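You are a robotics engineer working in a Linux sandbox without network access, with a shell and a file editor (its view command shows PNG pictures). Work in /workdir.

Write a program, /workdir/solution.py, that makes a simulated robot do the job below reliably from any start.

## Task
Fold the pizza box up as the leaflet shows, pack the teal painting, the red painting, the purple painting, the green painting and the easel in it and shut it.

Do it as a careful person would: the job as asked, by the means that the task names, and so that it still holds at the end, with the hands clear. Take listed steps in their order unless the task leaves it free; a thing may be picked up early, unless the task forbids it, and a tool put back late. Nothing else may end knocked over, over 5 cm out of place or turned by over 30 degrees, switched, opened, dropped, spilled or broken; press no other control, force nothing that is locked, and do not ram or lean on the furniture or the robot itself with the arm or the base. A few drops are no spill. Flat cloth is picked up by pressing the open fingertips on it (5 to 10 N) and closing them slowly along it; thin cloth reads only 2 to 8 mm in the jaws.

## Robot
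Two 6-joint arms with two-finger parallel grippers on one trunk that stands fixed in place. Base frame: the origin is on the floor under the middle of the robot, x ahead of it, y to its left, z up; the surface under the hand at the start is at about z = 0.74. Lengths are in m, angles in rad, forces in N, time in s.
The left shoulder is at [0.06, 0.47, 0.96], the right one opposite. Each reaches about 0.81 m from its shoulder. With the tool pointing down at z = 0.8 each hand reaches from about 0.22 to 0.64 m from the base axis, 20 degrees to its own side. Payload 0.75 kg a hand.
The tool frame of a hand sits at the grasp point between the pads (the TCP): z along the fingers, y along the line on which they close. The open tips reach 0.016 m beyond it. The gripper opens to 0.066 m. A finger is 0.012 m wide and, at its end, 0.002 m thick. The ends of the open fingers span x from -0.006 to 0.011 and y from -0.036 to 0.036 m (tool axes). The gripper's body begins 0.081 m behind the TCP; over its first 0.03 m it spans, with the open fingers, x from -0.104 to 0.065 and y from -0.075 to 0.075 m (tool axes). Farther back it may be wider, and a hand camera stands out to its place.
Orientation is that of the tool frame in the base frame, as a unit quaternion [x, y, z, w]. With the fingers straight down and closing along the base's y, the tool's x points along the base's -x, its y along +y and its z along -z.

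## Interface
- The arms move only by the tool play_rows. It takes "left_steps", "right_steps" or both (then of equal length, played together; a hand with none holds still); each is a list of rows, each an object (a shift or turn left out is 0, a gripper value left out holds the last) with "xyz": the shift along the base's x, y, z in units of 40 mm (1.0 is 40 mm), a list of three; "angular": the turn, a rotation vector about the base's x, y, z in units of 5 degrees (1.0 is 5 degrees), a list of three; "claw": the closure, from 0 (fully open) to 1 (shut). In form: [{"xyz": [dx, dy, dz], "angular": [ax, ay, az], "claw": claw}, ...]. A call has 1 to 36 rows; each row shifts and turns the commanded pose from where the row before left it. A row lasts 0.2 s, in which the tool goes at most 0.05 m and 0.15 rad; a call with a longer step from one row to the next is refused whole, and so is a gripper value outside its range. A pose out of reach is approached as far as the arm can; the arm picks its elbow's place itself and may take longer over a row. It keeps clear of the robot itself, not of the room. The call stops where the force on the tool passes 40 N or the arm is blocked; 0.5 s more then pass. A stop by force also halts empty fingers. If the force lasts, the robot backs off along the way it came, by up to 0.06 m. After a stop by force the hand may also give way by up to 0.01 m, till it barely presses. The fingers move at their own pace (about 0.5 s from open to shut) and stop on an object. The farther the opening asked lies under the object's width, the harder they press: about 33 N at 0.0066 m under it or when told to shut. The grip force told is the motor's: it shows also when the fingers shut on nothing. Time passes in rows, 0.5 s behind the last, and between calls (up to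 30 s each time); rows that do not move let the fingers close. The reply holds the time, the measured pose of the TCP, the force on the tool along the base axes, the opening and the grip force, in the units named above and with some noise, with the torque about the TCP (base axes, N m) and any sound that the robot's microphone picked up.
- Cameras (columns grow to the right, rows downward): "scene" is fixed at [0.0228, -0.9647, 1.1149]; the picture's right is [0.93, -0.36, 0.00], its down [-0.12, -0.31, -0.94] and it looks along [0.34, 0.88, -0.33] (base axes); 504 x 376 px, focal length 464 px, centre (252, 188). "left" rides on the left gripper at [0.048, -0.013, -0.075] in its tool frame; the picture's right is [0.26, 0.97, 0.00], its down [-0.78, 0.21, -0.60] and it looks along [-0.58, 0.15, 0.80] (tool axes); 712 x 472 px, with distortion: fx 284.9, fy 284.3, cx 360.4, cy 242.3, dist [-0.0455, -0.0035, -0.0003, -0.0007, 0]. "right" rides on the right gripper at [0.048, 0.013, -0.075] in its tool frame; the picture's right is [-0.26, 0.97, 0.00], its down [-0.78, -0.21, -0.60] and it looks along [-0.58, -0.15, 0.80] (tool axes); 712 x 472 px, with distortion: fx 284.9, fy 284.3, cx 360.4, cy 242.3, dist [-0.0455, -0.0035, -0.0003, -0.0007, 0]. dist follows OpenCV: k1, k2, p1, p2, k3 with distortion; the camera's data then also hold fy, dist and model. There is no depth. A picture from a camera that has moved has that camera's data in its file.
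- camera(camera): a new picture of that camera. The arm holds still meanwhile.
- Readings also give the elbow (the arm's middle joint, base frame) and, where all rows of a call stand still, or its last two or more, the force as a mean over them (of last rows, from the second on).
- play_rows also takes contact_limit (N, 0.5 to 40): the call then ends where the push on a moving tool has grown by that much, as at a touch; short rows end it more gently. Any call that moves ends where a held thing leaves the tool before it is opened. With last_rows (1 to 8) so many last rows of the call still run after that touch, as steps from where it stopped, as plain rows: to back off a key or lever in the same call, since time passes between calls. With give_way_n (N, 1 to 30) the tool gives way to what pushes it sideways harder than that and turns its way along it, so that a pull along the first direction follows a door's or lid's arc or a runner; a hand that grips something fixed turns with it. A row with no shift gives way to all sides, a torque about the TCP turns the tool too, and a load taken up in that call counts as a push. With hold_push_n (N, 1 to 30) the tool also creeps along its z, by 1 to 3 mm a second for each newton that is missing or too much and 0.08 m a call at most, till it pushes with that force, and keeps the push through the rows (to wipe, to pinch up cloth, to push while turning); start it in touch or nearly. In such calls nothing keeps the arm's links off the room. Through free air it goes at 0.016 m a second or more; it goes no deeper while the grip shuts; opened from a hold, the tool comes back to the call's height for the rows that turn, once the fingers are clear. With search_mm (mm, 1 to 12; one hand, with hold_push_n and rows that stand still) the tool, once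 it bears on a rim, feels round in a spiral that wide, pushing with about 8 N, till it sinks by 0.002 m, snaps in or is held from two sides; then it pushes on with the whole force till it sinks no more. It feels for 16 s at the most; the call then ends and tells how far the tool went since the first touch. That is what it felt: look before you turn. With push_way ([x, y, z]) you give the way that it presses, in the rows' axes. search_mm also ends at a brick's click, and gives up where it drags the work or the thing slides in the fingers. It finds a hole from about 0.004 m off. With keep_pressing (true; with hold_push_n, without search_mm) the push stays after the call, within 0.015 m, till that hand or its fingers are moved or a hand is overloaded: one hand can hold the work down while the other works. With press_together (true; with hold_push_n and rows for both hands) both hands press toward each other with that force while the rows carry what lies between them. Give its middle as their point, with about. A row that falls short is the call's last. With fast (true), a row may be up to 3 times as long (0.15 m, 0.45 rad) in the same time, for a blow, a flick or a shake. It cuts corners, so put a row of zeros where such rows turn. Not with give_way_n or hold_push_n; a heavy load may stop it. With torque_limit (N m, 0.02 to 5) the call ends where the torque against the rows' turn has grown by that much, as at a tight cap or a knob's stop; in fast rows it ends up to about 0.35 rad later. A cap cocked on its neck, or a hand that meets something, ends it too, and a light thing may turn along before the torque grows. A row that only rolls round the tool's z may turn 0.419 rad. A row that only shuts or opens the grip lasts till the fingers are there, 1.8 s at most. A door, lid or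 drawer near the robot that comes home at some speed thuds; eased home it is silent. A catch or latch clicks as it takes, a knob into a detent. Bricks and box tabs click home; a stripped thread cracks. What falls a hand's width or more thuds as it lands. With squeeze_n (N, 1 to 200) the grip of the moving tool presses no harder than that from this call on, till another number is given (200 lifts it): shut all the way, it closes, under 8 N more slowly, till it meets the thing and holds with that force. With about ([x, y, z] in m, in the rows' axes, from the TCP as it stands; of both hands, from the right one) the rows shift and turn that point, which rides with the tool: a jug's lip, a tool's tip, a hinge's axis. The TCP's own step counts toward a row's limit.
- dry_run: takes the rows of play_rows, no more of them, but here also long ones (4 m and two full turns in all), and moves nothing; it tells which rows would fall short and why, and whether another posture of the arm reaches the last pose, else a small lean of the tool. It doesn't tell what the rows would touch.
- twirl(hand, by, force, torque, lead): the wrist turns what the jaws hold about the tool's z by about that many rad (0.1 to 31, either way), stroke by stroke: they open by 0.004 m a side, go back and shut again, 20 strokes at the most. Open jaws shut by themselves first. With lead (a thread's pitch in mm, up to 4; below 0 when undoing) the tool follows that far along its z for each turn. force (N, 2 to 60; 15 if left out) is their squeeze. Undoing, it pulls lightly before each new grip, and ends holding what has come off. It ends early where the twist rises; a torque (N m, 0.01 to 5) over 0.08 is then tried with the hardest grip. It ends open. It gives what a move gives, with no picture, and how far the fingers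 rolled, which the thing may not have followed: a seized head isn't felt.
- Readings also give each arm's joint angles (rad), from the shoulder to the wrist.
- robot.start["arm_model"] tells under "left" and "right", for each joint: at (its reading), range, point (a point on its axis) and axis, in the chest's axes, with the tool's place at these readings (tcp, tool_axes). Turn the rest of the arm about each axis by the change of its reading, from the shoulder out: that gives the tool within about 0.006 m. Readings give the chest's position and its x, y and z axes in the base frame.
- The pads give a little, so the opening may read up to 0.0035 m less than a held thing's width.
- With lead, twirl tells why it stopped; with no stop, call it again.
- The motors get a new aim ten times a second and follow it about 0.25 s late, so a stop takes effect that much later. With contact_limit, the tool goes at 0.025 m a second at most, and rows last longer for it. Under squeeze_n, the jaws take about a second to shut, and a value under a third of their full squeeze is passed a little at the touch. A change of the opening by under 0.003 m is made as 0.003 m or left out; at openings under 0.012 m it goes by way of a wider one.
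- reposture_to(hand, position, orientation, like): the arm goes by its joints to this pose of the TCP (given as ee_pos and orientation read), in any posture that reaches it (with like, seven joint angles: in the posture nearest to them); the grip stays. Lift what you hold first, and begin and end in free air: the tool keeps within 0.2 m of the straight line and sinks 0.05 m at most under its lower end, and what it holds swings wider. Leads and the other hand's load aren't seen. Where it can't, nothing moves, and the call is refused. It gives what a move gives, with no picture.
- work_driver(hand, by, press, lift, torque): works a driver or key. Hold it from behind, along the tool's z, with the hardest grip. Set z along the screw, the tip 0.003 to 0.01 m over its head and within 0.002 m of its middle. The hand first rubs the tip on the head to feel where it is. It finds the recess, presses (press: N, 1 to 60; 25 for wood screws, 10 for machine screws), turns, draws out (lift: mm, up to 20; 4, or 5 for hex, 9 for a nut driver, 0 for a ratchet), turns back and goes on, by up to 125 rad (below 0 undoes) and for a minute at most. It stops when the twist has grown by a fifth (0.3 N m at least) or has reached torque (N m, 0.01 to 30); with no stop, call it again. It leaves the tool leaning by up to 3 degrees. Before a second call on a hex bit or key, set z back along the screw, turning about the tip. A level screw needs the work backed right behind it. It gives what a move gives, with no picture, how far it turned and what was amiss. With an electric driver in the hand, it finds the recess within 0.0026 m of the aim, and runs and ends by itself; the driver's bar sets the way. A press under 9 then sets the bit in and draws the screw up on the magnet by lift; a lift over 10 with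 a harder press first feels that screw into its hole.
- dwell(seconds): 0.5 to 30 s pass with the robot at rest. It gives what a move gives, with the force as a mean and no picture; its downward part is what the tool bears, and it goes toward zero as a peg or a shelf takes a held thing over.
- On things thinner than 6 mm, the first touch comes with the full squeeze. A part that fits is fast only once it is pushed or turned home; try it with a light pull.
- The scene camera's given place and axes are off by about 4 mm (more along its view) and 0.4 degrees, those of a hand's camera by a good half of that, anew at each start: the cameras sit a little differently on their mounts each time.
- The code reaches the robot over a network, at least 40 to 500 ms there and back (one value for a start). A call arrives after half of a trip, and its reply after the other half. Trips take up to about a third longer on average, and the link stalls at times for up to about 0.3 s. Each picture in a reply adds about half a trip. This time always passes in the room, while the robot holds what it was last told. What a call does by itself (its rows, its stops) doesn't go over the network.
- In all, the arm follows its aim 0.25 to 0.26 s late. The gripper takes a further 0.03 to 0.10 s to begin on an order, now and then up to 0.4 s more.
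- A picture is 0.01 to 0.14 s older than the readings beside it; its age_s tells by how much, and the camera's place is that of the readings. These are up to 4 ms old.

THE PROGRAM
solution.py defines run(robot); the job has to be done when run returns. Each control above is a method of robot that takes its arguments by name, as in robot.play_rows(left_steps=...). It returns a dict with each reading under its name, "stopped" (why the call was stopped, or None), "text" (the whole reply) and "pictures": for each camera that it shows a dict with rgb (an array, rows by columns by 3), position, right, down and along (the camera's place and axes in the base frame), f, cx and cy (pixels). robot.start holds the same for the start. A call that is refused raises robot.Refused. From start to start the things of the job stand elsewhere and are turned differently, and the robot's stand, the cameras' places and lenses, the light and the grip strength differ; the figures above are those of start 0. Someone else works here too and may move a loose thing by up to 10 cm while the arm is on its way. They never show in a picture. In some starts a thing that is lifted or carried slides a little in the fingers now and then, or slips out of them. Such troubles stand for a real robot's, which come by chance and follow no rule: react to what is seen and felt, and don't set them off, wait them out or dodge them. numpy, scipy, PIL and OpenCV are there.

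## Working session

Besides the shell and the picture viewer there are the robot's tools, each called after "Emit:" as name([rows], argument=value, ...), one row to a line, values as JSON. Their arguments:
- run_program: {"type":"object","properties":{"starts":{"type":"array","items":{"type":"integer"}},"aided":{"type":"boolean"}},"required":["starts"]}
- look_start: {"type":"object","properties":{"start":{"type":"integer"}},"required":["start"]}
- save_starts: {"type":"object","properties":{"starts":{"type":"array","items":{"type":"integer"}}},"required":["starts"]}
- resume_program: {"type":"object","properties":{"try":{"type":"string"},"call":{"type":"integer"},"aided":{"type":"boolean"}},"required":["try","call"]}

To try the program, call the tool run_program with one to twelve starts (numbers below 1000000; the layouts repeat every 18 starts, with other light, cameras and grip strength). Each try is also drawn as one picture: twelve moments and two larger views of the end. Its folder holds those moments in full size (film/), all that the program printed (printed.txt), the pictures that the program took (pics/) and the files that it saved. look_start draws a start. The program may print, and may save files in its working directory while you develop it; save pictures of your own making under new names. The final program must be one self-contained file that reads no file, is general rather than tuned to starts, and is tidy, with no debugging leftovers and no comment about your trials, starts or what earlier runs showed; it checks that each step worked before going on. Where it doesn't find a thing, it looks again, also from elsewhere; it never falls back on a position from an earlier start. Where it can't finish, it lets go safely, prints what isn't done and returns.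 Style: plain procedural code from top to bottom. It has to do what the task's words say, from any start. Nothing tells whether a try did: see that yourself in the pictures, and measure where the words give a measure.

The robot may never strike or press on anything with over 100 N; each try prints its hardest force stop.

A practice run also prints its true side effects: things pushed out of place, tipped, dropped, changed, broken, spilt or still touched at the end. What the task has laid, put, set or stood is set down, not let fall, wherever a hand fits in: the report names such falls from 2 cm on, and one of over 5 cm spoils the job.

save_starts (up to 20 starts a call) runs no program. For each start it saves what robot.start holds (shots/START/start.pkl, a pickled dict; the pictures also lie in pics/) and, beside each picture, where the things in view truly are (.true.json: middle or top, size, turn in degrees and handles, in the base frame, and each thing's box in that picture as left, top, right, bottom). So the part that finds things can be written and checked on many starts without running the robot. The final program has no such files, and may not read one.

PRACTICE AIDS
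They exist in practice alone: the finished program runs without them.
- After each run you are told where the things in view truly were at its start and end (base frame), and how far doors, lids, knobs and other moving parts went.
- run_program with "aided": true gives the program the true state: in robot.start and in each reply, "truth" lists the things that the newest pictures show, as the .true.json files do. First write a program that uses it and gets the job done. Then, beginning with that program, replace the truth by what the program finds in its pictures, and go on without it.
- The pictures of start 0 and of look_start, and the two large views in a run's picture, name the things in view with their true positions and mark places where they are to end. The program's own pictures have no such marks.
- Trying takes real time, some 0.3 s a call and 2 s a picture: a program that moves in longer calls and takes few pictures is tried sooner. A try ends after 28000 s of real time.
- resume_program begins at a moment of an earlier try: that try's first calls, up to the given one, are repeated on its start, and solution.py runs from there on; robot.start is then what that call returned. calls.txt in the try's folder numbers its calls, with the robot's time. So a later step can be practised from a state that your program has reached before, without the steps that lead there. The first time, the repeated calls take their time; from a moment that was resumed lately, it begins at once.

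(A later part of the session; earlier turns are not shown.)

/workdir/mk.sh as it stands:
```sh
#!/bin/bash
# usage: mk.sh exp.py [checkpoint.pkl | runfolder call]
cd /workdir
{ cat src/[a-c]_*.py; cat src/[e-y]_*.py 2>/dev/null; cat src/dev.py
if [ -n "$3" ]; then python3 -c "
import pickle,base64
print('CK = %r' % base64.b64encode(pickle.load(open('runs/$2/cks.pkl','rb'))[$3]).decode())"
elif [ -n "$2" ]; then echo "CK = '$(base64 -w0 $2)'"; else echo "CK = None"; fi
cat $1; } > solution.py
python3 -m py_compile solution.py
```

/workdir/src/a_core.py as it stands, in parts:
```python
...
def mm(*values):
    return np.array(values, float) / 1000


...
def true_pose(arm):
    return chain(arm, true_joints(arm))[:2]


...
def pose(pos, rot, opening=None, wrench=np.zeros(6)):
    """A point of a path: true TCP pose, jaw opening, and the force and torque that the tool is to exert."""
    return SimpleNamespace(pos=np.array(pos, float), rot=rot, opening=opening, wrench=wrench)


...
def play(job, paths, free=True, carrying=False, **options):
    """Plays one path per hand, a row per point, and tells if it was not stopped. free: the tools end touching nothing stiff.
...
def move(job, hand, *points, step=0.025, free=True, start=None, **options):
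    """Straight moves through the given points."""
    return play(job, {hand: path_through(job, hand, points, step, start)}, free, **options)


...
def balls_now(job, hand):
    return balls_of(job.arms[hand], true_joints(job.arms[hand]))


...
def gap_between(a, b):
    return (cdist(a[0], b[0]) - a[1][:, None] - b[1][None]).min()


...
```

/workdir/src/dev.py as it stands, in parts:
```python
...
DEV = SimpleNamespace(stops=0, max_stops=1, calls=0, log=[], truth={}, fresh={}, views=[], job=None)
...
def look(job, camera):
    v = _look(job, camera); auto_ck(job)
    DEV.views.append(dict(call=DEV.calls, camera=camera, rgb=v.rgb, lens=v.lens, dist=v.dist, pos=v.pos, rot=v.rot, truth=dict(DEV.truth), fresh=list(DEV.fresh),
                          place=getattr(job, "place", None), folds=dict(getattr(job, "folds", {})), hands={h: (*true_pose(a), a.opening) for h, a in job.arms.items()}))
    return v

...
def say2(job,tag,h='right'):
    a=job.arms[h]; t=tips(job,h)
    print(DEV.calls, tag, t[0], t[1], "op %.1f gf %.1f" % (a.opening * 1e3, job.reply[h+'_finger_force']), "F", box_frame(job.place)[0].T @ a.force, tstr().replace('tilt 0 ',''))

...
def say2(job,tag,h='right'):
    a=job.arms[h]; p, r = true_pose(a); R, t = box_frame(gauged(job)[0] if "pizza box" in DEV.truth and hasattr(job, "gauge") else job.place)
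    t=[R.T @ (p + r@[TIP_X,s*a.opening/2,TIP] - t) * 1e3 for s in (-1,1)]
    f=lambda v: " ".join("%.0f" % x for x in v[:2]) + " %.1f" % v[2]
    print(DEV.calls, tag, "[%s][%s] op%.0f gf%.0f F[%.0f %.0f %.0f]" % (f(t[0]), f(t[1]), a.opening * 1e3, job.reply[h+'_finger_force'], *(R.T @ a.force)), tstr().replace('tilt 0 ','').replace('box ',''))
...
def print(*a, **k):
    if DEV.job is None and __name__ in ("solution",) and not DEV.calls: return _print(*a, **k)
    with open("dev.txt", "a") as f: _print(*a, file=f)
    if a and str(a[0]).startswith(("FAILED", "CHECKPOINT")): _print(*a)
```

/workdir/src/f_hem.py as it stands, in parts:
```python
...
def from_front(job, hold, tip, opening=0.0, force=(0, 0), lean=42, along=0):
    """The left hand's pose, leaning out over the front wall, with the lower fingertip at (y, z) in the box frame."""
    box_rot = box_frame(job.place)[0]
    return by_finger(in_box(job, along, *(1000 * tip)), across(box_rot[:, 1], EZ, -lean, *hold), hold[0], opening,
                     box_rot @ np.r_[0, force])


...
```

```bash
cd /workdir && cat src/b_box.py src/b_track.py
```

```text
# ---------------------------------------------------------------- the box

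# Box frame: origin on the table under the middle of the floor, y toward the slotted front wall, z up.
# Each panel: parent, a point of its crease, the crease's axis, its outline in the flat blank (mm),
# and which edges of the outline are cut. "far" is +x, "near" is -x.
CARD = 0.003


def make_panels():
    def whole(half):
        return half + [(-x, y) for x, y in half[::-1]]

    panels = {
        "floor": (None, (0, 0), (1, 0), whole([(96.5, -91.5), (96.5, 91.5)]), ()),
        "front": ("floor", (0, 91.5), (1, 0), whole([(98, 91.5), (98, 139.6)]), (0, 2)),
        "top": ("front", (0, 139.6), (1, 0), whole([(93.8, 139.6), (93.8, 146.3)]), (0, 2)),
        "inner": ("top", (0, 146.3), (1, 0), whole([(93.8, 146.3), (91.1, 192.6), (70, 192.6), (69, 195.6),
                                                    (36, 195.6), (35, 192.6)]), tuple(range(11))),
        "back": ("floor", (0, -91.5), (-1, 0), whole([(96.5, -139.6), (96.5, -91.5)]), (0, 2)),
        "lid": ("back", (0, -139.6), (-1, 0), whole([(93.3, -313.6), (93.3, -139.6)]), ()),
        "flap": ("lid", (0, -313.6), (-1, 0), whole([(76, -354.3), (87.8, -313.6)]), (0, 2, 3))}
    for sign, name in ((1, "far"), (-1, "near")):
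        for part, parent, point, axis, outline, cut in (
                ("side", "floor", (96.5, 0), (0, -sign), [(96.5, -88.2), (144.7, -88.2), (144.7, 88.2), (96.5, 88.2)], (1,)),
                ("front ear", name + " side", (0, 88.2), (1, 0),
                 [(99.1, 88.2), (142.8, 88.2), (142.8, 128.3), (132.9, 148.2), (99.1, 148.2)], (1, 2, 3, 4)),
                ("back ear", name + " side", (0, -88.2), (-1, 0),
                 [(99.4, -88.2), (142.9, -88.2), (142.9, -124.2), (133, -144), (99.4, -144)], (1, 2, 3, 4)),
                ("wing", "lid", (93.3, 0), (0, -sign), [(93.3, -306.9), (132.5, -291.7), (132.5, -190.3), (120, -166.9),
                                                        (110, -154.5), (101, -148.6), (93.3, -146.6)], (0, 1, 2, 3, 4, 5))):
            panels[name + " " + part] = (parent, (sign * point[0], point[1]), axis,
                                         [(sign * x, y) for x, y in outline], cut)
    made = {}
    for name, (parent, point, axis, outline, cut) in panels.items():
        outline = np.array(outline, float) / 1000
        along = np.roll(outline, -1, axis=0) - outline
        sense = np.sign(np.sum(outline[:, 0] * along[:, 1] - outline[:, 1] * along[:, 0]))
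        outward = sense * np.c_[along[:, 1], -along[:, 0]] / np.linalg.norm(along, axis=1)[:, None]
        made[name] = SimpleNamespace(parent=parent, pivot=np.r_[mm(*point), CARD / 2], axis=np.r_[axis, 0.0],
                                     outline=outline, outward=outward, cut=cut)
    return made


PANELS = make_panels()
CREASES = [name for name in PANELS if name != "floor"]


def box_frame(place):
    """Rotation and origin of the box frame for a place (x, y, yaw)."""
    return turn(EZ, place[2]), np.r_[place[:2], TABLE]


def panel_frames(place, folds):
    """For each panel the rotation and shift that take flat-blank points to the base frame (folds in degrees)."""
    frames = {"floor": box_frame(place)}
    for name in CREASES:
        panel = PANELS[name]
        rot, shift = frames[panel.parent]
        folded = rot @ deg(panel.axis, folds[name])
        frames[name] = folded, shift + (rot - folded) @ panel.pivot
    return frames


def edge_samples(name, edges, spacing):
    """Points along edges of a panel's outline, and the outward direction at each."""
    panel, points, outward = PANELS[name], [np.zeros((0, 2))], [np.zeros((0, 2))]
    for index in edges:
        a, b = panel.outline[index], panel.outline[(index + 1) % len(panel.outline)]
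        count = int(np.linalg.norm(b - a) / spacing)
        if count >= 2:
            points.append(a + (np.arange(count)[:, None] + 1) / (count + 1) * (b - a))
            outward.append(np.tile(panel.outward[index], (count, 1)))
    return np.vstack(points), np.vstack(outward)


def blank_outline():
    """Samples of the flat blank's outer outline (the narrow slits left out)."""
    parts = [edge_samples(name, panel.cut[:-1] if "ear" in name else panel.cut, 0.004)
             for name, panel in PANELS.items() if name not in ("front", "top", "back")]
    return np.vstack([part[0] for part in parts]), np.vstack([part[1] for part in parts])


# ---------------------------------------------------------------- pictures

def project(view, points, rot=None, pos=None):
    """Pixels of base-frame points, and whether each lies within the lens's field."""
    local = (points - (view.pos if pos is None else pos)) @ (view.rot if rot is None else rot)
    depth = np.maximum(local[..., 2], 1e-4)
    x, y = local[..., 0] / depth, local[..., 1] / depth
    k1, k2, p1, p2, k3 = view.dist
    r2 = np.minimum(x * x + y * y, 3.6)
    gain = 1 + r2 * (k1 + r2 * (k2 + r2 * k3))
    u = (x * gain + 2 * p1 * x * y + p2 * (r2 + 2 * x * x)) * view.lens[0, 0] + view.lens[0, 2]
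    v = (y * gain + p1 * (r2 + 2 * y * y) + 2 * p2 * x * y) * view.lens[1, 1] + view.lens[1, 2]
    height, width = view.rgb.shape[:2]
    seen = (local[..., 2] > 0.01) & (r2 < 3.5) & (u > 0) & (v > 0) & (u < width - 1) & (v < height - 1)
    return np.stack([u, v], axis=-1), seen


def sample(image, pixels, outside=np.nan):
    return map_coordinates(image, [pixels[..., 1], pixels[..., 0]], order=1, cval=outside)


def camera_pose(arm, view, flaw):
    """Where a hand's camera truly was, for given flaws of the arm."""
    pos, rot = chain(arm, view.q + joint_error(flaw, view.torques))[:2]
    return rot @ from_vec(flaw[11:14]) @ view.mount[0], pos + rot @ (view.mount[1] + flaw[8:11])


def make_view(job, camera, picture):
    rgb = np.asarray(picture["rgb"])[..., :3]
    smooth = cv2.GaussianBlur(rgb.astype(np.float32), (0, 0), 0.7)
    total = smooth.sum(axis=2)
    view = SimpleNamespace(
        camera=camera, rgb=rgb, smooth=smooth, light=total / 3, warmth=(smooth[..., 0] - smooth[..., 2]) / (total + 30),
        lens=np.array([[picture["f"], 0, picture["cx"]], [0, picture.get("fy", picture["f"]), picture["cy"]], [0, 0, 1]]),
        dist=np.array(picture.get("dist", [0] * 5), float), pos=np.array(picture["position"], float),
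        rot=nearest_rotation(np.array([picture["right"], picture["down"], picture["along"]], float).T))
    black = (view.light < 75) & (view.warmth < 0.06)
    view.hidden = cv2.dilate(cv2.morphologyEx(black.astype(np.uint8), cv2.MORPH_OPEN, np.ones((5, 5))),
                             np.ones((5, 5))).astype(np.float32)
    if camera in job.arms:
        arm = job.arms[camera]
        view.q, view.torques = arm.q.copy(), weight_torques(arm, arm.q)
        view.mount = arm.read[1].T @ view.rot, arm.read[1].T @ (view.pos - arm.read[0])
        view.rot, view.pos = camera_pose(arm, view, arm.flaw)
    return view


def look(job, camera):
    return make_view(job, camera, job.robot.camera(camera=camera)["pictures"][camera])


def top_down(view, image, xs, ys, height):
    """An image resampled on a level plane: rows along the base's x, columns along its y."""
    grid = np.stack([*np.meshgrid(xs, ys, indexing="ij"), np.full((len(xs), len(ys)), height)], axis=-1)
    pixels, seen = project(view, grid)
    pixels = pixels.astype(np.float32)
    seen &= cv2.remap(view.hidden, pixels[..., 0], pixels[..., 1], cv2.INTER_LINEAR) < 0.5
    return cv2.remap(image, pixels[..., 0], pixels[..., 1], cv2.INTER_LINEAR), seen


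def warm_share(view, warmth):
    """From -1 for the grey of the table to 1 for the brown of card or wood."""
    return np.clip((warmth - np.percentile(view.warmth[view.hidden == 0], 25) - 0.08) / 0.03, -1, 1)


def search_flat(views, outlines, box=None):
    """Coarse place of a flat brown shape: it is matched against the brown areas on the table, those of the box left out."""
    cell = 0.006
    xs, ys = np.arange(-0.25, 1.15, cell), np.arange(-1.1, 0.95, cell)
    grid, votes = np.stack(np.meshgrid(xs, ys, indexing="ij"), axis=-1), np.zeros((len(xs), len(ys)), np.float32)
    for view in views:
        warmth, seen = top_down(view, view.warmth, xs, ys, TABLE)
        votes += (seen & (np.linalg.norm(grid - view.pos[:2], axis=2) < 0.55)) * warm_share(view, warmth)
    if box is not None:
        covered = np.zeros(votes.shape, np.uint8)
        covered[tuple(np.round((box[:, :2] - grid[0, 0]) / cell).astype(int).T)] = 1
        votes[(cv2.dilate(covered, np.ones((5, 5))) > 0) | (grid[..., 0] < BODY_X)] = -0.3
    votes, best = np.clip(votes, -1, 1), (-np.inf, None)
    for yaw in np.radians(np.arange(-180, 180, 3)):
        shape = np.zeros((141, 141), np.uint8)
        for outline in outlines:
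            corners = outline @ turn(EZ, yaw)[:2, :2].T / cell + 70
            cv2.fillPoly(shape, [np.round(corners[:, ::-1]).astype(np.int32)], 1)
        template = 2.0 * shape - cv2.dilate(shape, np.ones((11, 11)))
        score = cv2.matchTemplate(votes, template.astype(np.float32), cv2.TM_CCORR) / np.abs(template).sum()
        row, column = np.unravel_index(score.argmax(), score.shape)
        if score.max() > best[0]:
            best = score.max(), np.array([xs[row + 70], ys[column + 70], yaw])
    return best


def find_edges(view, pixels, normals, reach):
    """Along each normal, the offset of the strongest step from card to table, and whether there is one."""
    offsets = np.arange(-reach - 2, reach + 2.01, 0.5)
    line = pixels[:, None] + offsets[None, :, None] * normals[:, None]
    profile = np.where(sample(view.hidden, line, 1) > 0, np.nan, sample(view.warmth, line))
    drop, offsets = np.nan_to_num(profile[:, :-4] - profile[:, 4:]), offsets[2:-2]
    peak = np.clip((drop * (1 - 0.3 * np.abs(offsets) / reach)).argmax(axis=1), 1, len(offsets) - 2)
    before, at, after = (drop[np.arange(len(peak)), peak + shift] for shift in (-1, 0, 1))
    fine = 0.5 * np.clip(0.5 * (before - after) / np.minimum(before - 2 * at + after, -1e-9), -1, 1)
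    return offsets[peak] + fine, (at > 0.025) & (before > 0) & (after > 0)


def edge_normals(view, points, along, outward, rot=None, pos=None):
    """Pixels of edge points, unit normals of the edges in the picture (outward), and which are in view."""
    pixels, seen = project(view, points, rot, pos)
    tangent = project(view, points + 0.001 * along, rot, pos)[0] - pixels
    normals = np.c_[tangent[:, 1], -tangent[:, 0]] / (np.linalg.norm(tangent, axis=1)[:, None] + 1e-9)
    facing = ((project(view, points + 0.001 * outward, rot, pos)[0] - pixels) * normals).sum(axis=1)
    return pixels, normals * np.where(facing < 0, -1, 1)[:, None], seen


def register_blank(view, place, reaches, nudge=(0, 0, 0)):
    """Fits the camera's pose to the flat blank's outline; returns the matched edges and their share."""
    flat, flat_out = blank_outline()
    box_rot, box_pos = box_frame(place)
    outward = np.c_[flat_out, np.zeros(len(flat))] @ box_rot.T
    rot, pos = from_vec(nudge) @ view.rot, view.pos
    for reach in reaches:
        facing = ((pos - box_pos - np.c_[flat, np.zeros(len(flat))] @ box_rot.T) * outward).sum(axis=1) > 0
        local = np.c_[flat, np.where(facing, 0, CARD)]
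        points = local @ box_rot.T + box_pos
        pixels, normals, seen = edge_normals(view, points, np.cross(EZ, outward), outward, rot, pos)
        seen &= (sample(view.hidden, pixels, 1) == 0) & (points[:, 0] > SHADE_X)
        offsets, found = find_edges(view, pixels, normals, reach)
        found &= seen
        target = (pixels + offsets[:, None] * normals)[found]

        def misses(x):
            r, p = from_vec(x[:3]) @ rot, pos + x[3:]
            edges = ((project(view, points[found], r, p)[0] - target) * normals[found]).sum(axis=1)
            return np.r_[edges, (p - view.pos) * reach / 0.06, to_vec(r @ view.rot.T) * reach / 0.3]

        fit = least_squares(misses, np.zeros(6), loss="cauchy", f_scale=reach / 4, x_scale=[1, 1, 1, 0.3, 0.3, 0.3],
                            max_nfev=12)
        rot, pos = from_vec(fit.x[:3]) @ rot, pos + fit.x[3:]
    good = np.abs(fit.fun[:-6]) < 1.0
    return SimpleNamespace(view=view, local=local[found][good], target=target[good], normals=normals[found][good],
                           count=good.sum(), share=good.sum() / max(seen.sum(), 1))


def match_blank(view, place, sure):
    """register_blank from several first guesses; None if the outline is not there."""
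    best = register_blank(view, place, (12, 8, 5, 3) if sure else (40, 30, 20, 12, 8, 5, 3))
    for nudge in np.vstack([np.zeros(3), 0.07 * np.eye(3), -0.07 * np.eye(3)]):
        if best.share > 0.75:
            break
        other = register_blank(view, place, (40, 30, 20, 12, 8, 5, 3), nudge)
        best = other if other.count > best.count else best
    return best if best.share > 0.55 and best.count > 50 else None


def add_match(job, match):
    """Fits joint zeros, flex and camera mounts of both arms, and the blank's places, to all matched outlines.
    A new match that does not agree with the others is left out; tells if it was taken."""
    arms, matches = [job.arms[hand] for hand in HANDS], job.matches + [(len(job.places) - 1, match)]
    first = np.r_[arms[0].flaw, arms[1].flaw, np.ravel(job.places)]

    def misses(x):
        flaws, rows = dict(zip(HANDS, x[:28].reshape(2, 14))), []
        for index, match in matches:
            view, (box_rot, box_pos) = match.view, box_frame(x[28:].reshape(-1, 3)[index])
            rot, pos = camera_pose(job.arms[view.camera], view, flaws[view.camera])
            pixels = project(view, match.local @ box_rot.T + box_pos, rot, pos)[0]
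            rows.append(((pixels - match.target) * match.normals).sum(axis=1) * np.sqrt(12 / match.count))
        return np.concatenate(rows + [(flaw - FLAW_GUESS) / FLAW_SPREAD for flaw in flaws.values()]
                              + [(x[28:] - first[28:]) / 0.1])

    fit = least_squares(misses, first, x_scale=np.r_[FLAW_SPREAD, FLAW_SPREAD, [0.01] * (len(first) - 28)], max_nfev=10)
    print("match", match.view.camera, match.count, "%.2f" % match.share, "%.1f" % (fit.cost - job.misfit))
    if fit.cost > job.misfit + 16:
        return False
    arms[0].flaw, arms[1].flaw = fit.x[:14], fit.x[14:28]
    job.matches, job.misfit, job.places = matches, fit.cost, list(fit.x[28:].reshape(-1, 3))
    job.place = job.places[-1]
    return True


# ---------------------------------------------------------------- following the box as it is folded

def make_rim():
    """Samples of all panels' edges on both faces: panel number, point and direction in the flat blank."""
    parts = []
    for number, name in enumerate(PANELS):
        points, outward = edge_samples(name, range(len(PANELS[name].outline)), 0.005)
        parts += [np.c_[np.full(len(points), number), points, np.full(len(points), face), outward[:, ::-1] * [1, -1], 0 * points[:, 0]]
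                  for face in (0, CARD)]
    rim = np.vstack(parts)
    return SimpleNamespace(panel=rim[:, 0].astype(int), local=rim[:, 1:4], along=rim[:, 4:])


def make_raster():
    """The flat blank in cells of half a millimetre, each holding its panel's number."""
    raster = np.full((1600, 1600), -1, np.int16)
    for number, panel in enumerate(PANELS.values()):
        cv2.fillPoly(raster, [np.round(panel.outline[:, ::-1] * 2000 + 800).astype(np.int32)], number)
    return raster


def make_skin():
    """Samples all over the panels: panel number and point in the flat blank."""
    rows, columns = np.nonzero(RASTER[::24, ::24] >= 0)
    inside = np.c_[rows * 0.012 - 0.4, columns * 0.012 - 0.4, np.full(len(rows), CARD / 2)]
    return SimpleNamespace(panel=RASTER[::24, ::24][rows, columns], local=inside)


RIM, RASTER = make_rim(), make_raster()
SKIN = make_skin()


def stacked_frames(place, folds):
    frames = panel_frames(place, folds)
    return np.array([frames[name][0] for name in PANELS]), np.array([frames[name][1] for name in PANELS])


def placed(samples, frames, chosen=slice(None)):
    """Base-frame points of samples of the blank."""
    panel = samples.panel[chosen]
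    return np.einsum("nij,nj->ni", frames[0][panel], samples.local[chosen]) + frames[1][panel]


def meets_box(frames, origin, rays):
    hit = np.zeros(rays.shape[:-1], bool)
    for number, (rot, shift) in enumerate(zip(*frames)):
        start, ways = (origin - shift) @ rot, rays @ rot
        for face in (0, CARD):
            far = (face - start[2]) / np.where(np.abs(ways[..., 2]) < 1e-6, 1e-6, ways[..., 2])
            cells = np.clip((start[:2] + far[..., None] * ways[..., :2]) * 2000 + 800.5, 0, 1599).astype(int)
            hit |= (far > 0) & (RASTER[cells[..., 0], cells[..., 1]] == number)
    return hit


def silhouette(view, frames):
    """The rim samples that bound the box in a picture: their numbers, pixels and outward normals."""
    points = placed(RIM, frames)
    pixels, seen = project(view, points)
    chosen = np.flatnonzero(seen & (sample(view.hidden, pixels, 1) == 0) & (points[:, 0] > SHADE_X))
    rays, along = points[chosen] - view.pos, np.einsum("nij,nj->ni", frames[0][RIM.panel[chosen]], RIM.along[chosen])
    rays /= np.linalg.norm(rays, axis=1)[:, None]
    aside = np.cross(rays, along)
    size = np.linalg.norm(aside, axis=1)
    aside /= size[:, None] + 1e-9
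    hit = meets_box(frames, view.pos, rays + np.array([-0.018, -0.003, 0.003, 0.018])[:, None, None] * aside)
    keep = (hit[0] == hit[1]) & (hit[1] != hit[2]) & (hit[2] == hit[3]) & (size > 0.3)
    outward = aside * np.where(hit[1], 1, -1)[:, None]
    return (chosen[keep], *edge_normals(view, points[chosen[keep]], along[keep], outward[keep])[:2])


def fit_box(views, place, folds, free, reaches):
    """Fits the box's place, and the folds named in free (with their spreads), to its outline in the pictures."""
    first, spread = np.r_[place, [folds[name] for name in free]], np.r_[0.03, 0.03, 0.15, list(free.values())]

    def state(x):
        x = first + x * spread
        return x[:3], {**folds, **dict(zip(free, x[3:]))}

    def misses(x):
        frames = stacked_frames(*state(x))
        return np.concatenate([((project(view, placed(RIM, frames, chosen))[0] - target) * normals).sum(axis=1)
                               for view, chosen, target, normals in edges] + [x * reach / 2])

    x = np.zeros(len(first))
    for reach in reaches:
        frames, edges, expected = stacked_frames(*state(x)), [], 0
        for view in views:
            chosen, pixels, normals = silhouette(view, frames)
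            offsets, found = find_edges(view, pixels, normals, reach)
            edges.append((view, chosen[found], (pixels + offsets[:, None] * normals)[found], normals[found]))
            expected += len(chosen)
        fit = least_squares(misses, x, loss="cauchy", f_scale=reach / 4, max_nfev=8)
        x = fit.x
    count = np.sum(np.abs(fit.fun[:-len(x)]) < 1.3)
    doubt = 3 * spread * np.sqrt(np.diag(np.linalg.inv(fit.jac.T @ fit.jac + 9 * np.eye(len(x)))))
    return SimpleNamespace(place=state(x)[0], folds=state(x)[1], count=count, share=count / max(expected, 1),
                           score=count - 0.6 * (expected - count), doubt=doubt)


def likely_places(views, place, folds):
    """The places near a place at which the box would cover the most brown and the least grey in the pictures."""
    skin, options = placed(SKIN, stacked_frames(np.zeros(3), folds), slice(0, None, 2)), []
    shifts = np.mgrid[-0.14:0.141:0.014, -0.14:0.141:0.014, 0:1].reshape(3, -1).T + np.r_[place[:2], 0]
    votes = [np.where(view.hidden > 0, 0, 2 * warm_share(view, view.warmth) - 1) for view in views]
    for yaw in place[2] + np.radians(np.arange(-42, 43, 7)):
        points, score = shifts[:, None] + skin @ turn(EZ, yaw).T, 0
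        for view, vote in zip(views, votes):
            pixels, seen = project(view, points)
            score = score + (seen * sample(vote, pixels, 0)).sum(axis=1)
        options.append((score.max(), *shifts[score.argmax(), :2], yaw))
    return [np.array(option[1:]) for option in sorted(options, reverse=True)[:3]]
```

```bash
cd /workdir && cat src/c_survey.py src/g_lid.py; cat dev/x32.py dev/x37.py dev/y1.py dev/y2.py; cat show.sh last.sh; cat runs/086_start0/dev.txt | cut -c1-200
```

```text
# ---------------------------------------------------------------- long moves

def other_hand(hand):
    return HANDS[hand == "left"]


def intrusion(arm, q, other, box):
    """How far (m) an arm is inside the margins around the other arm, the box, the table, the leaflet and the body."""
    middles, radii = balls_of(arm, q)
    radii = np.r_[0.04, radii[1:]]
    heights = middles[:, 2] - TABLE
    gaps = np.array([gap_between((middles, radii), other) - 0.02, gap_between((middles, radii), box),
                     (heights - radii).min() - 0.03, (middles[:10, 0] - radii[:10]).min() - BODY_X + 0.02,
                     np.maximum(0.85 * (LEAFLET_X - middles[:, 0]) + 0.5 * heights - radii, middles[:, 1] - 0.05).min()])
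    return np.maximum(0.02 - gaps, 0).sum()


def raised(arm, q, height):
    """The joints with the hand higher up, and drawn toward the shoulder as far as that takes."""
    pos, rot = chain(arm, q)[:2]
    for pull in (0, 0.4, 0.8, 1.5):
        joints, miss = solve_joints(arm, pos + height * (EZ - pull * unit((pos - arm.points[1]) * [1, 1, 0])), rot, q)
        if miss < 0.001 and joints[2] > 0.45:
            return joints
    return q


def joint_route(arm, stations):
    """Joint angles, a row apart, along straight lines through the stations."""
    route = []
    for a, b in zip(stations, stations[1:]):
        count = 1 + int(max(np.abs(b - a).max() / 0.11, np.linalg.norm(chain(arm, b)[0] - chain(arm, a)[0]) / 0.03))
        route += list(np.linspace(a, b, count + 1)[1:])
    last = route[-2] if len(route) > 1 else stations[0]
    return route[:-1] + [last + share * (route[-1] - last) for share in (0.6, 0.9, 1)]


def swing(job, hand, point):
    """A long move through free air, over whatever is in the way, and straight in the joints so that the wrist never flips."""
    arm = job.arms[hand]
    start, (end, miss) = true_joints(arm), solve_joints(arm, point.pos, point.rot, posture_for(arm, point.pos, point.rot))
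    if miss > 0.003:
        raise Failed("the %s arm cannot reach %s" % (hand, np.round(point.pos, 3)))
    box = np.zeros((1, 3)) if job.place is None else placed(SKIN, stacked_frames(job.place, job.folds))
    obstacles, routes = (balls_now(job, other_hand(hand)), (box, np.full(len(box), 0.005))), []
    for level in (0, 0.87, 0.92, 0.97, 1.03):
        ups = [raised(arm, q, level - chain(arm, q)[0][2]) if chain(arm, q)[0][2] < level else None for q in (start, end)]
        route = joint_route(arm, [start] + [q for q in ups if q is not None] + [end])
        routes.append((sum(intrusion(arm, q, *obstacles) + 0.0005 for q in route), route))
    route = min(routes, key=lambda option: option[0])[1]
    if not play(job, {hand: [pose(*chain(arm, q)[:2], point.opening) for q in route]}):
        raise Failed("the %s arm was stopped on its way" % hand)


# ---------------------------------------------------------------- finding the blank, calibrating

def make_job(robot):
    return SimpleNamespace(robot=robot, reply=robot.start, arms={hand: make_arm(robot.start, hand) for hand in HANDS},
                           folds=dict.fromkeys(CREASES, 0.0), matches=[], misfit=0.0, places=[], place=None, board=None)


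def in_box(job, *coordinates):
    """Base-frame point for box coordinates in mm."""
    rot, origin = box_frame(job.place)
    return origin + rot @ mm(*coordinates)


def viewpoint(target, distance, heading, pitch, opening=0.0, roll=0.0):
    """A pose whose camera sees the target above the fingertips. The tool is turned by heading about the
    vertical; at pitch 0 it points down, above 0 it points toward where the camera looks."""
    rot = deg(EZ, heading) @ deg(EY, -pitch) @ deg(EX, roll) @ DOWN
    return pose(target - rot @ (distance * unit([-0.3, 0, 0.95]) + [0.048, 0, -0.075]), rot, opening)


def park(job, hand):
    side = 1 if hand == "left" else -1
    swing(job, hand, pose([0.33, side * 0.42, 1.02], DOWN))


def view_from(job, hand, point):
    """Takes a picture from a viewpoint, which is drawn toward the middle of the arm's reach as far as need be."""
    arm = job.arms[hand]
    middle = np.array([0.4, 0.5 * arm.points[1][1], point.pos[2]])
    options = [pose(point.pos + share * (middle - point.pos), point.rot, point.opening) for share in np.linspace(0, 1, 21)]
    swing(job, hand, max(options, key=lambda option: min(ease_of(arm, [option]), 0.1)))
    return look(job, hand)


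def calibrate_from(job, hand, point):
    """Takes one picture of the flat blank for the calibration."""
    if ease_of(job.arms[hand], [point]) < -1.04:
        return False
    match = match_blank(view_from(job, hand, point), job.place, sure=sum(m.view.camera == hand for _, m in job.matches) >= 3)
    return match is not None and add_match(job, match)


def find_blank(job):
    views = []
    for x, y in ((0.36, -0.28), (0.36, -0.12), (0.36, -0.45), (0.44, -0.28)):
        views.append(view_from(job, "right", pose([x, y, 1.0], deg(EY, 12) @ DOWN, 0.0)))
        place = search_flat(views, [panel.outline for panel in PANELS.values()])[1]
        match = match_blank(views[-1], place, sure=False)
        if match and match.count > 150:
            job.places.append(place)
            if add_match(job, match):
                return
    raise Failed("the flat box was not found")


def calibrate(job, hand, sights, wanted):
    """With the flat blank as the pattern, finds how an arm's readings are off."""
    for _ in range(2):
        good = 0
        for x, y, distance, heading, pitch, roll in sights:
            good += calibrate_from(job, hand, viewpoint(in_box(job, x, y, 0), distance, heading, pitch, roll=roll))
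            if good == wanted:
                break
        if good >= 4:
            return
        park(job, "left")
        find_blank(job)
    raise Failed("the flat box could not be measured")


def find_board(job):
    views = []
    for x, y in ((0.37, 0.05), (0.42, 0.28), (0.3, 0.15), (0.5, 0.18)):
        views.append(view_from(job, "left", pose([x, y, 1.0], DOWN, JAW)))
        if len(views) > 1:
            score, job.board = search_flat(views, [BOARD[:2] * [[1, 1], [1, -1], [-1, -1], [-1, 1]] / 2],
                                           placed(SKIN, stacked_frames(job.place, job.folds)))
            print("board", score, job.board * [1e3, 1e3, 57.3])
            if score > 0.5:
                return
    raise Failed("the board with the paintings was not found")


def survey(job):
    """Finds the blank and the board, and calibrates both arms."""
    park(job, "left")
    find_blank(job)
    calibrate(job, "right", ((0, -40, 0.30, 60, 0, 0), (0, 60, 0.24, 100, 15, 0), (0, 100, 0.22, 40, 10, 20),
                             (0, 80, 0.22, 0, 25, 0), (0, 20, 0.24, -20, -15, -20), (0, -120, 0.24, -80, 10, 0),
                             (0, -220, 0.22, -120, -10, 0), (0, -200, 0.24, -30, 10, 20), (0, 0, 0.26, 150, -15, 0)), 9)
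    park(job, "right")
    calibrate(job, "left", ((0, 100, 0.3, -60, 10, 0), (0, 120, 0.24, -100, 20, 0), (0, 120, 0.22, -20, 10, -25),
                            (0, 130, 0.22, -70, 35, 0), (0, 150, 0.24, -130, 10, 20), (0, 150, 0.22, 20, 0, -30),
                            (0, 130, 0.24, -55, 42, 0), (0, 150, 0.26, -90, 35, -10), (0, 150, 0.26, -30, 30, -30),
                            (0, 150, 0.26, -110, 30, 25), (0, 160, 0.3, -70, 25, 0)), 7)
    find_board(job)
    park(job, "left")


def off_board(job, points):
    """How far points lie outside the board's outline (below 0: on the board)."""
    beyond = np.abs((points[..., :2] - job.board[:2]) @ turn(EZ, job.board[2])[:2, :2]) - BOARD[:2] / 2
    return np.linalg.norm(np.maximum(beyond, 0), axis=-1) + np.minimum(beyond.max(axis=-1), 0)


# ---------------------------------------------------------------- measuring the box

def best_fit(job, views, places, guesses, free):
    fits = [fit_box(views, place, {**job.folds, **guess}, free, (32, 16, 8, 4, 3)) for place in places for guess in guesses]
    return max(fits, key=lambda fit: fit.score - 5 * sum(max(-3 - fit.folds[name], 0) for name in free))


def adopt(job, fit):
    job.place, job.folds = fit.place, {name: max(angle, 0.0) for name, angle in fit.folds.items()}


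def overview(job, guesses=({},), free=None):
    """Looks at the whole box from above, and searches for it if it is not where it was."""
    views = []
    for x, y, heading in ((0, -70, 0), (0, -40, 60), (0, -120, -50), (60, 0, 20)):
        views.append(view_from(job, "right", viewpoint(in_box(job, x, y, 0), 0.36, heading, 0, JAW)))
        fit = best_fit(job, views, [job.place], guesses, free or {})
        if fit.share < 0.7:
            fit = best_fit(job, views, [job.place] + likely_places(views, job.place, job.folds), guesses, free or {})
        report(job, "overview", fit, free)
        if fit.share > 0.75 - 0.05 * len(views) and fit.count > 100:
            return adopt(job, fit)
    raise Failed("the box was not found")


def locate(job, hover, guesses=({},), free=None):
    """Measures the box from a pose close over the work, or else from high up. guesses are for the folds named in free."""
    swing(job, "right", hover)
    fit = best_fit(job, [look(job, "right")], [job.place], guesses, free or {})
    report(job, "locate", fit, free)
    if fit.share > 0.85 and fit.count > 50 and fit.doubt[:2].max() < 0.002:
        return adopt(job, fit)
    overview(job, guesses, free)


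# ---------------------------------------------------------------- the lid

def on_lid(back, lid, reach, inside=0.0):
    """(y, z) in the box frame of a point of the lid, reach from its crease."""
    return mm(-91.5, 1.5) + 0.0481 * ray(180 - back) + reach * ray(180 - back - lid) + inside * ray(90 - back - lid)


def shared(angle):
    """How the back wall's crease and the lid's share a turn of the lid."""
    lid = max(min(angle / 3, 13), angle - 89)
    return angle - lid, lid


def lift_lid(job, end):
    """Pinches the lid's flap and lifts the lid, so that it stays far enough off the table to get behind it."""
    out, flap = -box_frame(job.place)[0][:, 1], job.folds["flap"]

    def grip(angle, hold, opening, reach=0.018):
        point = on_lid(*shared(angle), 0.174) + reach * ray(180 - angle - flap)
        return by_finger(in_box(job, 0, *(1000 * point)), across(out, EZ, flap - 90 + 0.95 * angle, *hold), 0, opening)

    start = job.folds["back"] + job.folds["lid"]
    hold, room = best_hold(job, lambda hold: [grip(start, hold, 0, 0.08)] + [grip(a, hold, 0) for a in np.linspace(start, end, 5)],
                           other=balls_now(job, "left"))
    swing(job, "right", grip(start, hold, 0.03, 0.08))
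    move(job, "right", grip(start, hold, 0.03), step=0.012)
    play(job, {"right": [grip(start, hold, 0)] * 8}, free=False, squeeze_n=25)
    play(job, {"right": [grip(a, hold, 0) for a in np.arange(start + 2, end + 1, 2)]}, free=False)
    take_reply(job, job.robot.dwell(seconds=3))
    say2(job, "lifted")
    play(job, {"right": [grip(a, hold, 0) for a in np.arange(end, 29, -3)]}, free=False)
    play(job, {"right": [grip(30, hold, 0.04)] * 3}, free=False, squeeze_n=200)
    move(job, "right", grip(30, hold, 0.04, 0.08), step=0.012)


def behind_lid(job, angle, hold, back_off=0.02, push=2.0, opening=0.0, folds=None):
    """The pose with the right hand's front fingertip on the lid's outer face, back_off from its end.
    While the lid is low, the lid's end rides on the finger's slope instead."""
    rot = box_frame(job.place)[0]
    lean = np.interp(angle, [64, 110, 160], [50, 22, 15])
    tip = on_lid(*(folds or shared(angle)), 0.1755, -CARD / 2) - back_off * ray(min(180 - angle, 66 + lean)) - mm(2, 0)
    return by_finger(in_box(job, 0, *(1000 * tip)), across(-rot[:, 1], EZ, -lean, *hold), -hold[0], opening,
                     push * rot @ np.r_[0, ray(90 - angle)])


def get_behind_lid(job, hold):
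    back = -box_frame(job.place)[0][:, 1]
    point = behind_lid(job, job.folds["back"] + job.folds["lid"], hold, push=0, folds=(job.folds["back"], job.folds["lid"]))
    swing(job, "right", pose(point.pos + 0.05 * back + 0.1 * EZ, point.rot, 0.0))
    move(job, "right", pose(point.pos + 0.035 * back, point.rot, 0.0), point, step=0.012)


def astride(job, hold, angle, forward, down):
    """The right hand's pose with one fingertip behind the back wall and the other on the lid, which stands at an angle."""
    box_rot, lean = box_frame(job.place)[0], 42.5 - 0.88 * (angle - 150)
    rot, force = across(-box_rot[:, 1], EZ, -lean, *hold), down * box_rot @ np.r_[0, ray(90 - angle)]
    point = by_finger(in_box(job, 0, -94, 34), rot, hold[0], 0.063, forward * box_rot[:, 1])
    point.wrench = point.wrench + np.r_[force, np.cross(tip_lever(rot, -hold[0], 0.063), force)]
    return point


def on_flap(angle, flap):
    """(y, z) of the point of the flap's outer face where the finger pushes it, the lid standing at an angle."""
    return on_lid(86, angle - 86, 0.174) + 0.023 * ray(180 - angle - flap) - CARD / 2 * ray(90 - angle - flap)


def push_lid_over(job):
    """The right hand gets behind the lid and pushes it over, coming down to its hinge; returns its hold."""
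    def point(angle, hold):
        back_off = np.interp(angle, [85, 130, 148], [0.02, 0.07, 0.125])
        return behind_lid(job, angle, hold, back_off, 0.28 / (0.1755 - back_off), np.interp(angle, [100, 140], [0, 0.063]))

    start = job.folds["back"] + job.folds["lid"]
    hold, room = best_hold(job, lambda hold: [point(angle, hold) for angle in np.linspace(start, 148, 9)]
                           + [astride(job, hold, angle, 0, 0) for angle in (150, 180)], other=balls_now(job, "left"))
    print("push", hold, room)
    get_behind_lid(job, hold)
    play(job, {"right": [point(angle, hold) for angle in np.r_[np.arange(start + 1, 130, 1.5), 130:149]]}, free=False)
    move(job, "right", astride(job, hold, 150, 1, 6), step=0.005, free=False)
    return hold


def tuck_flap(job, left, right):
    """The left hand takes the lid by its corner, bends the flap in against the right hand, and leads it into the box."""
    rest, heel, lead = job.folds["flap"], fingertip(job, "right", right[0])[0], np.zeros(2)
    pos, rot = true_pose(job.arms["left"])
    ready = from_front(job, left, on_flap(150, rest) + mm(8, 12), 0.031)
    move(job, "left", pose(pos + 0.003 * EZ, rot, 0.0), from_front(job, left, mm(135, 70)),
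         from_front(job, left, mm(135, 150), 0.031), ready, step=0.012)
    settle(job, "left", ready); tell(job, "ready", left, right)
    stages = np.array([(148, rest - 4), (155, rest + 4), (158, 82), (160, 96), (162, 102), (167, 102), (172, 101), (173, 100)])
    for last, stage in zip(stages, stages[1:]):
        paths, shift = {"left": [], "right": []}, [fingertip(job, "right", right[0])[0] - heel, 0]
        for angle, flap in np.vstack([np.linspace(last, stage, 3 + int(np.abs((stage - last) / [1, 3]).max()))[1:], stage]):
            push = 9 * np.clip((flap - rest) / 40, 0, 1)
            paths["left"].append(from_front(job, left, on_flap(angle, flap) + shift + lead, 0.031, push * ray(90 - angle - flap) - [0, 1.5]))
            paths["right"].append(astride(job, right, 150, 1 + 0.7 * push, np.interp(angle, [150, 160], [6, 2])))
        play(job, paths, free=False)
        miss = on_flap(*stage) + [fingertip(job, "right", right[0])[0] - heel, 0] - fingertip(job, "left", left[0])
        lead = np.clip(lead + 0.6 * miss, -0.012, 0.012)
        tell(job, "%d/%d" % tuple(stage), left, right)
    play(job, {"right": [astride(job, right, angle, 5, np.interp(angle, [160, 174], [2, 9])) for angle in range(152, 178, 2)]},
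         free=False)
    tell(job, "held", left, right)
    tip = fingertip(job, "left", left[0])
    play(job, {"left": path_through(job, "left", [from_front(job, left, tip + mm(*step), 0.036) for step in ((12, 4), (24, 14))], 0.004),
               "right": [astride(job, right, *stage) for stage in np.linspace((176, 5, 9), (180, 1, 12), 5)]}, free=False)
    tell(job, "let go", left, right)
    job.place = job.place + np.r_[box_frame(job.place)[0][:2, 1] * (fingertip(job, "right", right[0])[0] - heel + 0.003), 0]
    move(job, "left", from_front(job, left, mm(100, 110), 0.036), from_front(job, left, mm(62, 100)), step=0.012)
    move(job, "left", from_front(job, left, mm(62, 70), 0, (0, -4)), from_front(job, left, mm(62, 53), 0, (0, -14)), step=0.004, free=False)
    tell(job, "pressed", left, right)


def shut_box(job):
    left, room = best_hold(job, lambda hold: [from_front(job, hold, mm(*tip)) for tip in ((135, 150), (60, 100), (60, 50))], hand="left")
    print("left", left, room)
    swing(job, "left", from_front(job, left, mm(84, 130)))
    move(job, "left", from_front(job, left, mm(84, 57)), step=0.012)
    settle(job, "left", from_front(job, left, mm(84, 57)))
    move(job, "left", from_front(job, left, mm(84, 52)), from_front(job, left, mm(84, 52), 0, (-2, -16)), step=0.004, free=False)
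    say2(job, "anchor", "left")
    right = push_lid_over(job)
    tuck_flap(job, left, right)
    pos, rot = true_pose(job.arms["right"])
    back = -box_frame(job.place)[0][:, 1]
    move(job, "right", pose(pos + 0.01 * back + 0.005 * EZ, rot, JAW), pose(pos + 0.03 * back + 0.08 * EZ, rot, JAW), step=0.012)
    take_reply(job, job.robot.dwell(seconds=3))
    lift_off(job, "left", 0.1)
    tell(job, "off", left, right)
def raise_lid(job):
    hold_down(job,'left',in_box(job,-30,5,3),15,30)
    lift_lid(job,74); job.place, job.folds = gauged(job); say2(job,'released')
    a0=job.folds['back']+job.folds['lid']
    hold,room=best_hold(job,lambda h:[behind_lid(job,a,h,0) for a in np.linspace(a0,99,6)],other=balls_now(job,'left')); print(hold,room)
    get_behind_lid(job,hold,0)
    play(job,{'right':[behind_lid(job,k,hold,0) for k in np.arange(a0+2,100,2)]},free=False); say2(job,'99')
    take_reply(job,job.robot.dwell(seconds=3))
    play(job,{'right':[behind_lid(job,k,hold,0,push=0) for k in np.arange(98,30,-3)]},free=False); say2(job,'down')
    pos,rot=true_pose(job.arms['right']); move(job,'right',pose(pos-0.04*box_frame(job.place)[0][:,1]+0.03*EZ,rot,0))
    lift_off(job,'left',0.1); checkpoint(job,'raised')
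def close(job):
    L=job.arms['left']; R=box_frame(job.place)[0]; XL=-15; X=15
    def anchor_pose(h,f=0): return leaning(L,in_box(job,XL,88,51)+h*EZ,45,force=-f*EZ,heading=np.degrees(job.place[2])-90)
    hold_down(job,'left',in_box(job,XL,88,51),18,45,np.degrees(job.place[2])-90)
    job.place, job.folds = gauged(job); a0=job.folds['back']+job.folds['lid']
    S=lambda k: np.interp(k,[85,130,148],[0.02,0.07,0.125]); O=lambda k: np.interp(k,[100,140],[0,0.063])
    P=lambda k: 0.28/(0.1755-S(k)) if k>80 else 2
    def straddle(k,h,push=6): return behind_lid(job,k,h,X,0.125,push,0.063,43-(k-150)*0.55)
    hold,room=best_hold(job,lambda h:[behind_lid(job,a,h,X,S(a),0,O(a)) for a in np.linspace(a0,148,9)]+[straddle(150,h),straddle(172,h)],other=balls_now(job,'left')); print(hold,room)
    get_behind_lid(job,hold,X)
    for a,b in ((a0,100),(100,130),(130,148)):
        play(job,{'right':[behind_lid(job,k,hold,X,S(k),P(k),O(k)) for k in np.arange(a+1,b+0.1,1.5 if b<135 else 1)]},free=False); say2(job,'%d'%b)
    move(job,'right',straddle(150,hold),step=0.005,free=False); say2(job,'straddle')
    f0=job.folds['flap']; pre=on_flap(job,XL,150,f0,0.024,0,0.01)
    pos,rot=true_pose(L); move(job,'left',pose(pos+0.003*EZ,rot,0),pose(pos+0.01*EZ+0.04*R[:,1],rot,0),pose(pre.pos+0.03*R[:,1],pre.rot,0),pre,step=0.012); settle(job,'left',pre); say2(job,'pre','left')
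    F=lambda f: np.clip((f-f0)/40,0,1)*10
    for a,b in ((f0-10,75),(75,90),(90,101)):
        play(job,{'left':[on_flap(job,XL,np.interp(f,[f0,101],[150,156]),f,0.024,F(f)) for f in np.r_[np.arange(a,b,2.5),b]]},free=False); say2(job,'f%d'%b,'left')
    for a,b in ((156,163),(163,169)):
        ks=np.arange(a+1,b+0.1,1)
        play(job,{'left':[on_flap(job,XL,k,101,0.024,10) for k in ks],'right':[straddle(k-2,hold) for k in ks]},free=False); say2(job,'a%d'%b,'left')
    play(job,{'right':[straddle(k,hold,8) for k in np.arange(168,176)]},free=False); say2(job,'175')
    pos,rot=true_pose(L); move(job,'left',pose(pos+0.003*EZ+0.01*R[:,1],rot,0),pose(pos+0.01*EZ-0.06*rot[:,2],rot,0),step=0.008); say2(job,'left off')
    lift_off(job,'right',0.08); say2(job,'right off'); job.place=gauged(job)[0]
    hold_down(job,'right',in_box(job,0,55,57),12,10); say2(job,'pressed'); take_reply(job,job.robot.dwell(seconds=4))
    lift_off(job,'right',0.1); say2(job,'off'); take_reply(job,job.robot.dwell(seconds=20)); look(job,'right'); say2(job,'20s')
def experiment(job):
    DEV.max_stops=1; look(job,'scene')
    job.place, job.folds = gauged(job)
    carry_box(job,'far side',-20,np.array([0.385,-0.15,0.1])); locate(job,'right')
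    for name,along in (('near wing',-225),('far wing',-225)):
        hold,room=roll_hold(job,name,along,0.04,42,0.01)
        swing(job,'right',at(stance(job,name,along,0.012,hold),0,JAW,height=0.09)); locate(job,'right')
        hook_stroke(job,name,along,hold,162,4)
    locate(job,'right'); checkpoint(job,'wings')
    raise_lid(job); close(job)
def experiment(job):
    DEV.max_stops=0; look(job,'scene')
    job.place, job.folds = gauged(job)
    shut_box(job); take_reply(job, job.robot.dwell(seconds=10)); look(job,'scene'); say2(job,'end')
def experiment(job):
    DEV.max_stops=6; t0=time.time()
    survey(job); look(job,'scene'); set_gauge(job); checkpoint(job,'cal')
    print('gauge',(job.gauge[1]-job.gauge[0])*[1e3,1e3,57.3],'matches',[m.view.camera[0] for _,m in job.matches],'cpu %.0f'%time.process_time(), DEV.truth.get('mini painting board'))
    fold_sides(job); checkpoint(job,'sides')
    fold_ears(job); checkpoint(job,'ears')
    fold_front(job); checkpoint(job,'front')
def experiment(job):
    DEV.max_stops=0; fold_front(job); checkpoint(job,'front')
#!/bin/bash
# usage: show.sh RUN [pattern]
for d in /workdir/runs/$1_*; do echo "## $d"; grep -E "${2:-.}" $d/dev.txt | cut -c1-${3:-170}; done
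#!/bin/bash
d=$(ls -d /workdir/runs/* | tail -1); echo $d; head -${1:-14} $d/dev.txt | cut -c1-${2:-160}
310 locate 372 -234 y0 err [-0.1 -0.8  0.1] n54 s0.93 d1.1 fs 81/80 ns 81/81 t 31/31
scoop 41 0.1589867166493711
313 hold ((-10, -35), 20, 0) -0.04 [-8 -34 4.9][-8 -34 4.9] op0 gf23 F[2 1 20] 365 -239 y0 t0 | s80,81 fe81,84 be83,83 F0,31,1
315 start [-38 129 64.1][-39 172 13.6] op66 gf0 F[-4 6 4] 365 -239 y0 t0 | s80,81 fe81,84 be83,83 F0,31,1
316 scooped [-32 41 118.1][-33 83 67.7] op66 gf0 F[-5 13 6] 365 -240 y0 t0 | s79,81 fe81,84 be83,83 F64,74,9
317 back [-67 174 63.6][-67 206 35.8] op42 gf0 F[-3 7 4] 365 -240 y0 t0 | s79,81 fe81,84 be83,83 F30,39,2
318 over [-62 119 69.0][-62 151 40.9] op42 gf0 F[-5 9 4] 365 -240 y0 t0 | s79,81 fe81,84 be83,83 F47,53,3
319 over [-59 58 77.3][-59 90 48.4] op43 gf2 F[-6 18 5] 365 -240 y0 t0 | s78,80 fe81,107 be83,83 F93,46,3
320 over [-59 62 62.4][-59 90 36.7] op38 gf3 F[0 4 10] 365 -240 y0 t0 | s79,79 fe81,112 be83,83 F94,62,5
321 over [-59 63 55.7][-60 92 29.8] op39 gf5 F[1 -3 13] 365 -240 y0 t0 | s85,85 fe81,113 be83,83 F91,75,8
324 above [43 53 56.8][47 112 44.0] op61 gf0 F[-4 -4 3] 365 -240 y0 t0 | s90,90 fe113,112 be83,83 F90,86,9
325 205 [45 56 48.6][49 95 46.7] op40 gf3 F[-0 0 23] 366 -238 y0 t0 | s92,92 fe110,110 be83,83 F90,87,14
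gap 0.03913756224430409
326 left off [45 56 48.3][49 95 46.4] op39 gf3 F[-2 -1 21] 366 -238 y0 t0 | s92,92 fe109,109 be83,83 F89,86,16
327 230 [45 65 23.9][47 97 29.5] op32 gf3 F[-1 -0 5] 364 -243 y-1 t0 | s89,89 fe90,90 be83,83 F88,85,61
328 250 [45 72 20.2][46 96 24.3] op24 gf4 F[-7 -6 13] 364 -244 y-1 t0 | s90,90 fe91,91 be83,83 F90,92,66
329 271 [45 77 19.7][46 95 22.9] op18 gf18 F[-3 -5 17] 364 -239 y-2 t0 | s89,89 fe92,92 be83,83 F91,75,93
330 shut [45 85 19.9][46 95 21.7] op10 gf32 F[-4 -6 14] 363 -240 y-3 t0 | s89,89 fe90,90 be83,83 F90,69,111
335 locate 376 -220 y-2 err [ 4.8  4.2 -0.1] n150 s0.74 d1.6 f 58/51 t 32/52 i 15/58
337 overview 371 -224 y-2 err [-0.5  0.2 -0.2] n267 s0.76 d1.0 f 32/51 t 84/52 i 95/58
FAILED the front wall sprang back
```

```bash
cd /workdir && cat > dev/y3.py <<'EOF'
def experiment(job):
    DEV.max_stops=1
    pos, rot = true_pose(job.arms["right"]); o=job.arms['right'].opening
    play(job, {"right": [pose(pos, rot, 0.0, np.r_[0,0,-8,0,0,0])]*6}, free=False, squeeze_n=9); say2(job,'relax')
    for f in (14,20,26):
        pos2=true_pose(job.arms["right"])[0]
        play(job, {"right": [pose([pos[0],pos[1],pos2[2]], rot, 0.0, np.r_[0,0,-f,0,0,0])]*4}, free=False); say2(job,'A%d'%f)
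    pos2=true_pose(job.arms["right"])[0]
    play(job, {"right": [pose([pos[0],pos[1],pos2[2]], rot, 0.0, np.r_[0,0,-8,0,0,0])]*4}, free=False); say2(job,'A8')
    P=lambda z,f=0: from_front(job,(1,-10),mm(72,z),0.0,(0,-f),42,-55)
    move(job,'left',from_front(job,(1,-10),mm(120,95),0.0,(0,0),42,-55),P(65),P(54),step=0.012); say2(job,'over','left')
    print("gap", gap_between(balls_now(job, "left"), balls_now(job, "right")))
    for f in (5,10,16,22):
        move(job,'left',P(48,f),step=0.004,free=False); say2(job,'B%d'%f,'left')
    look(job,'scene')
EOF
./mk.sh dev/y3.py 086_start0 330
```

```text
(no output)
```

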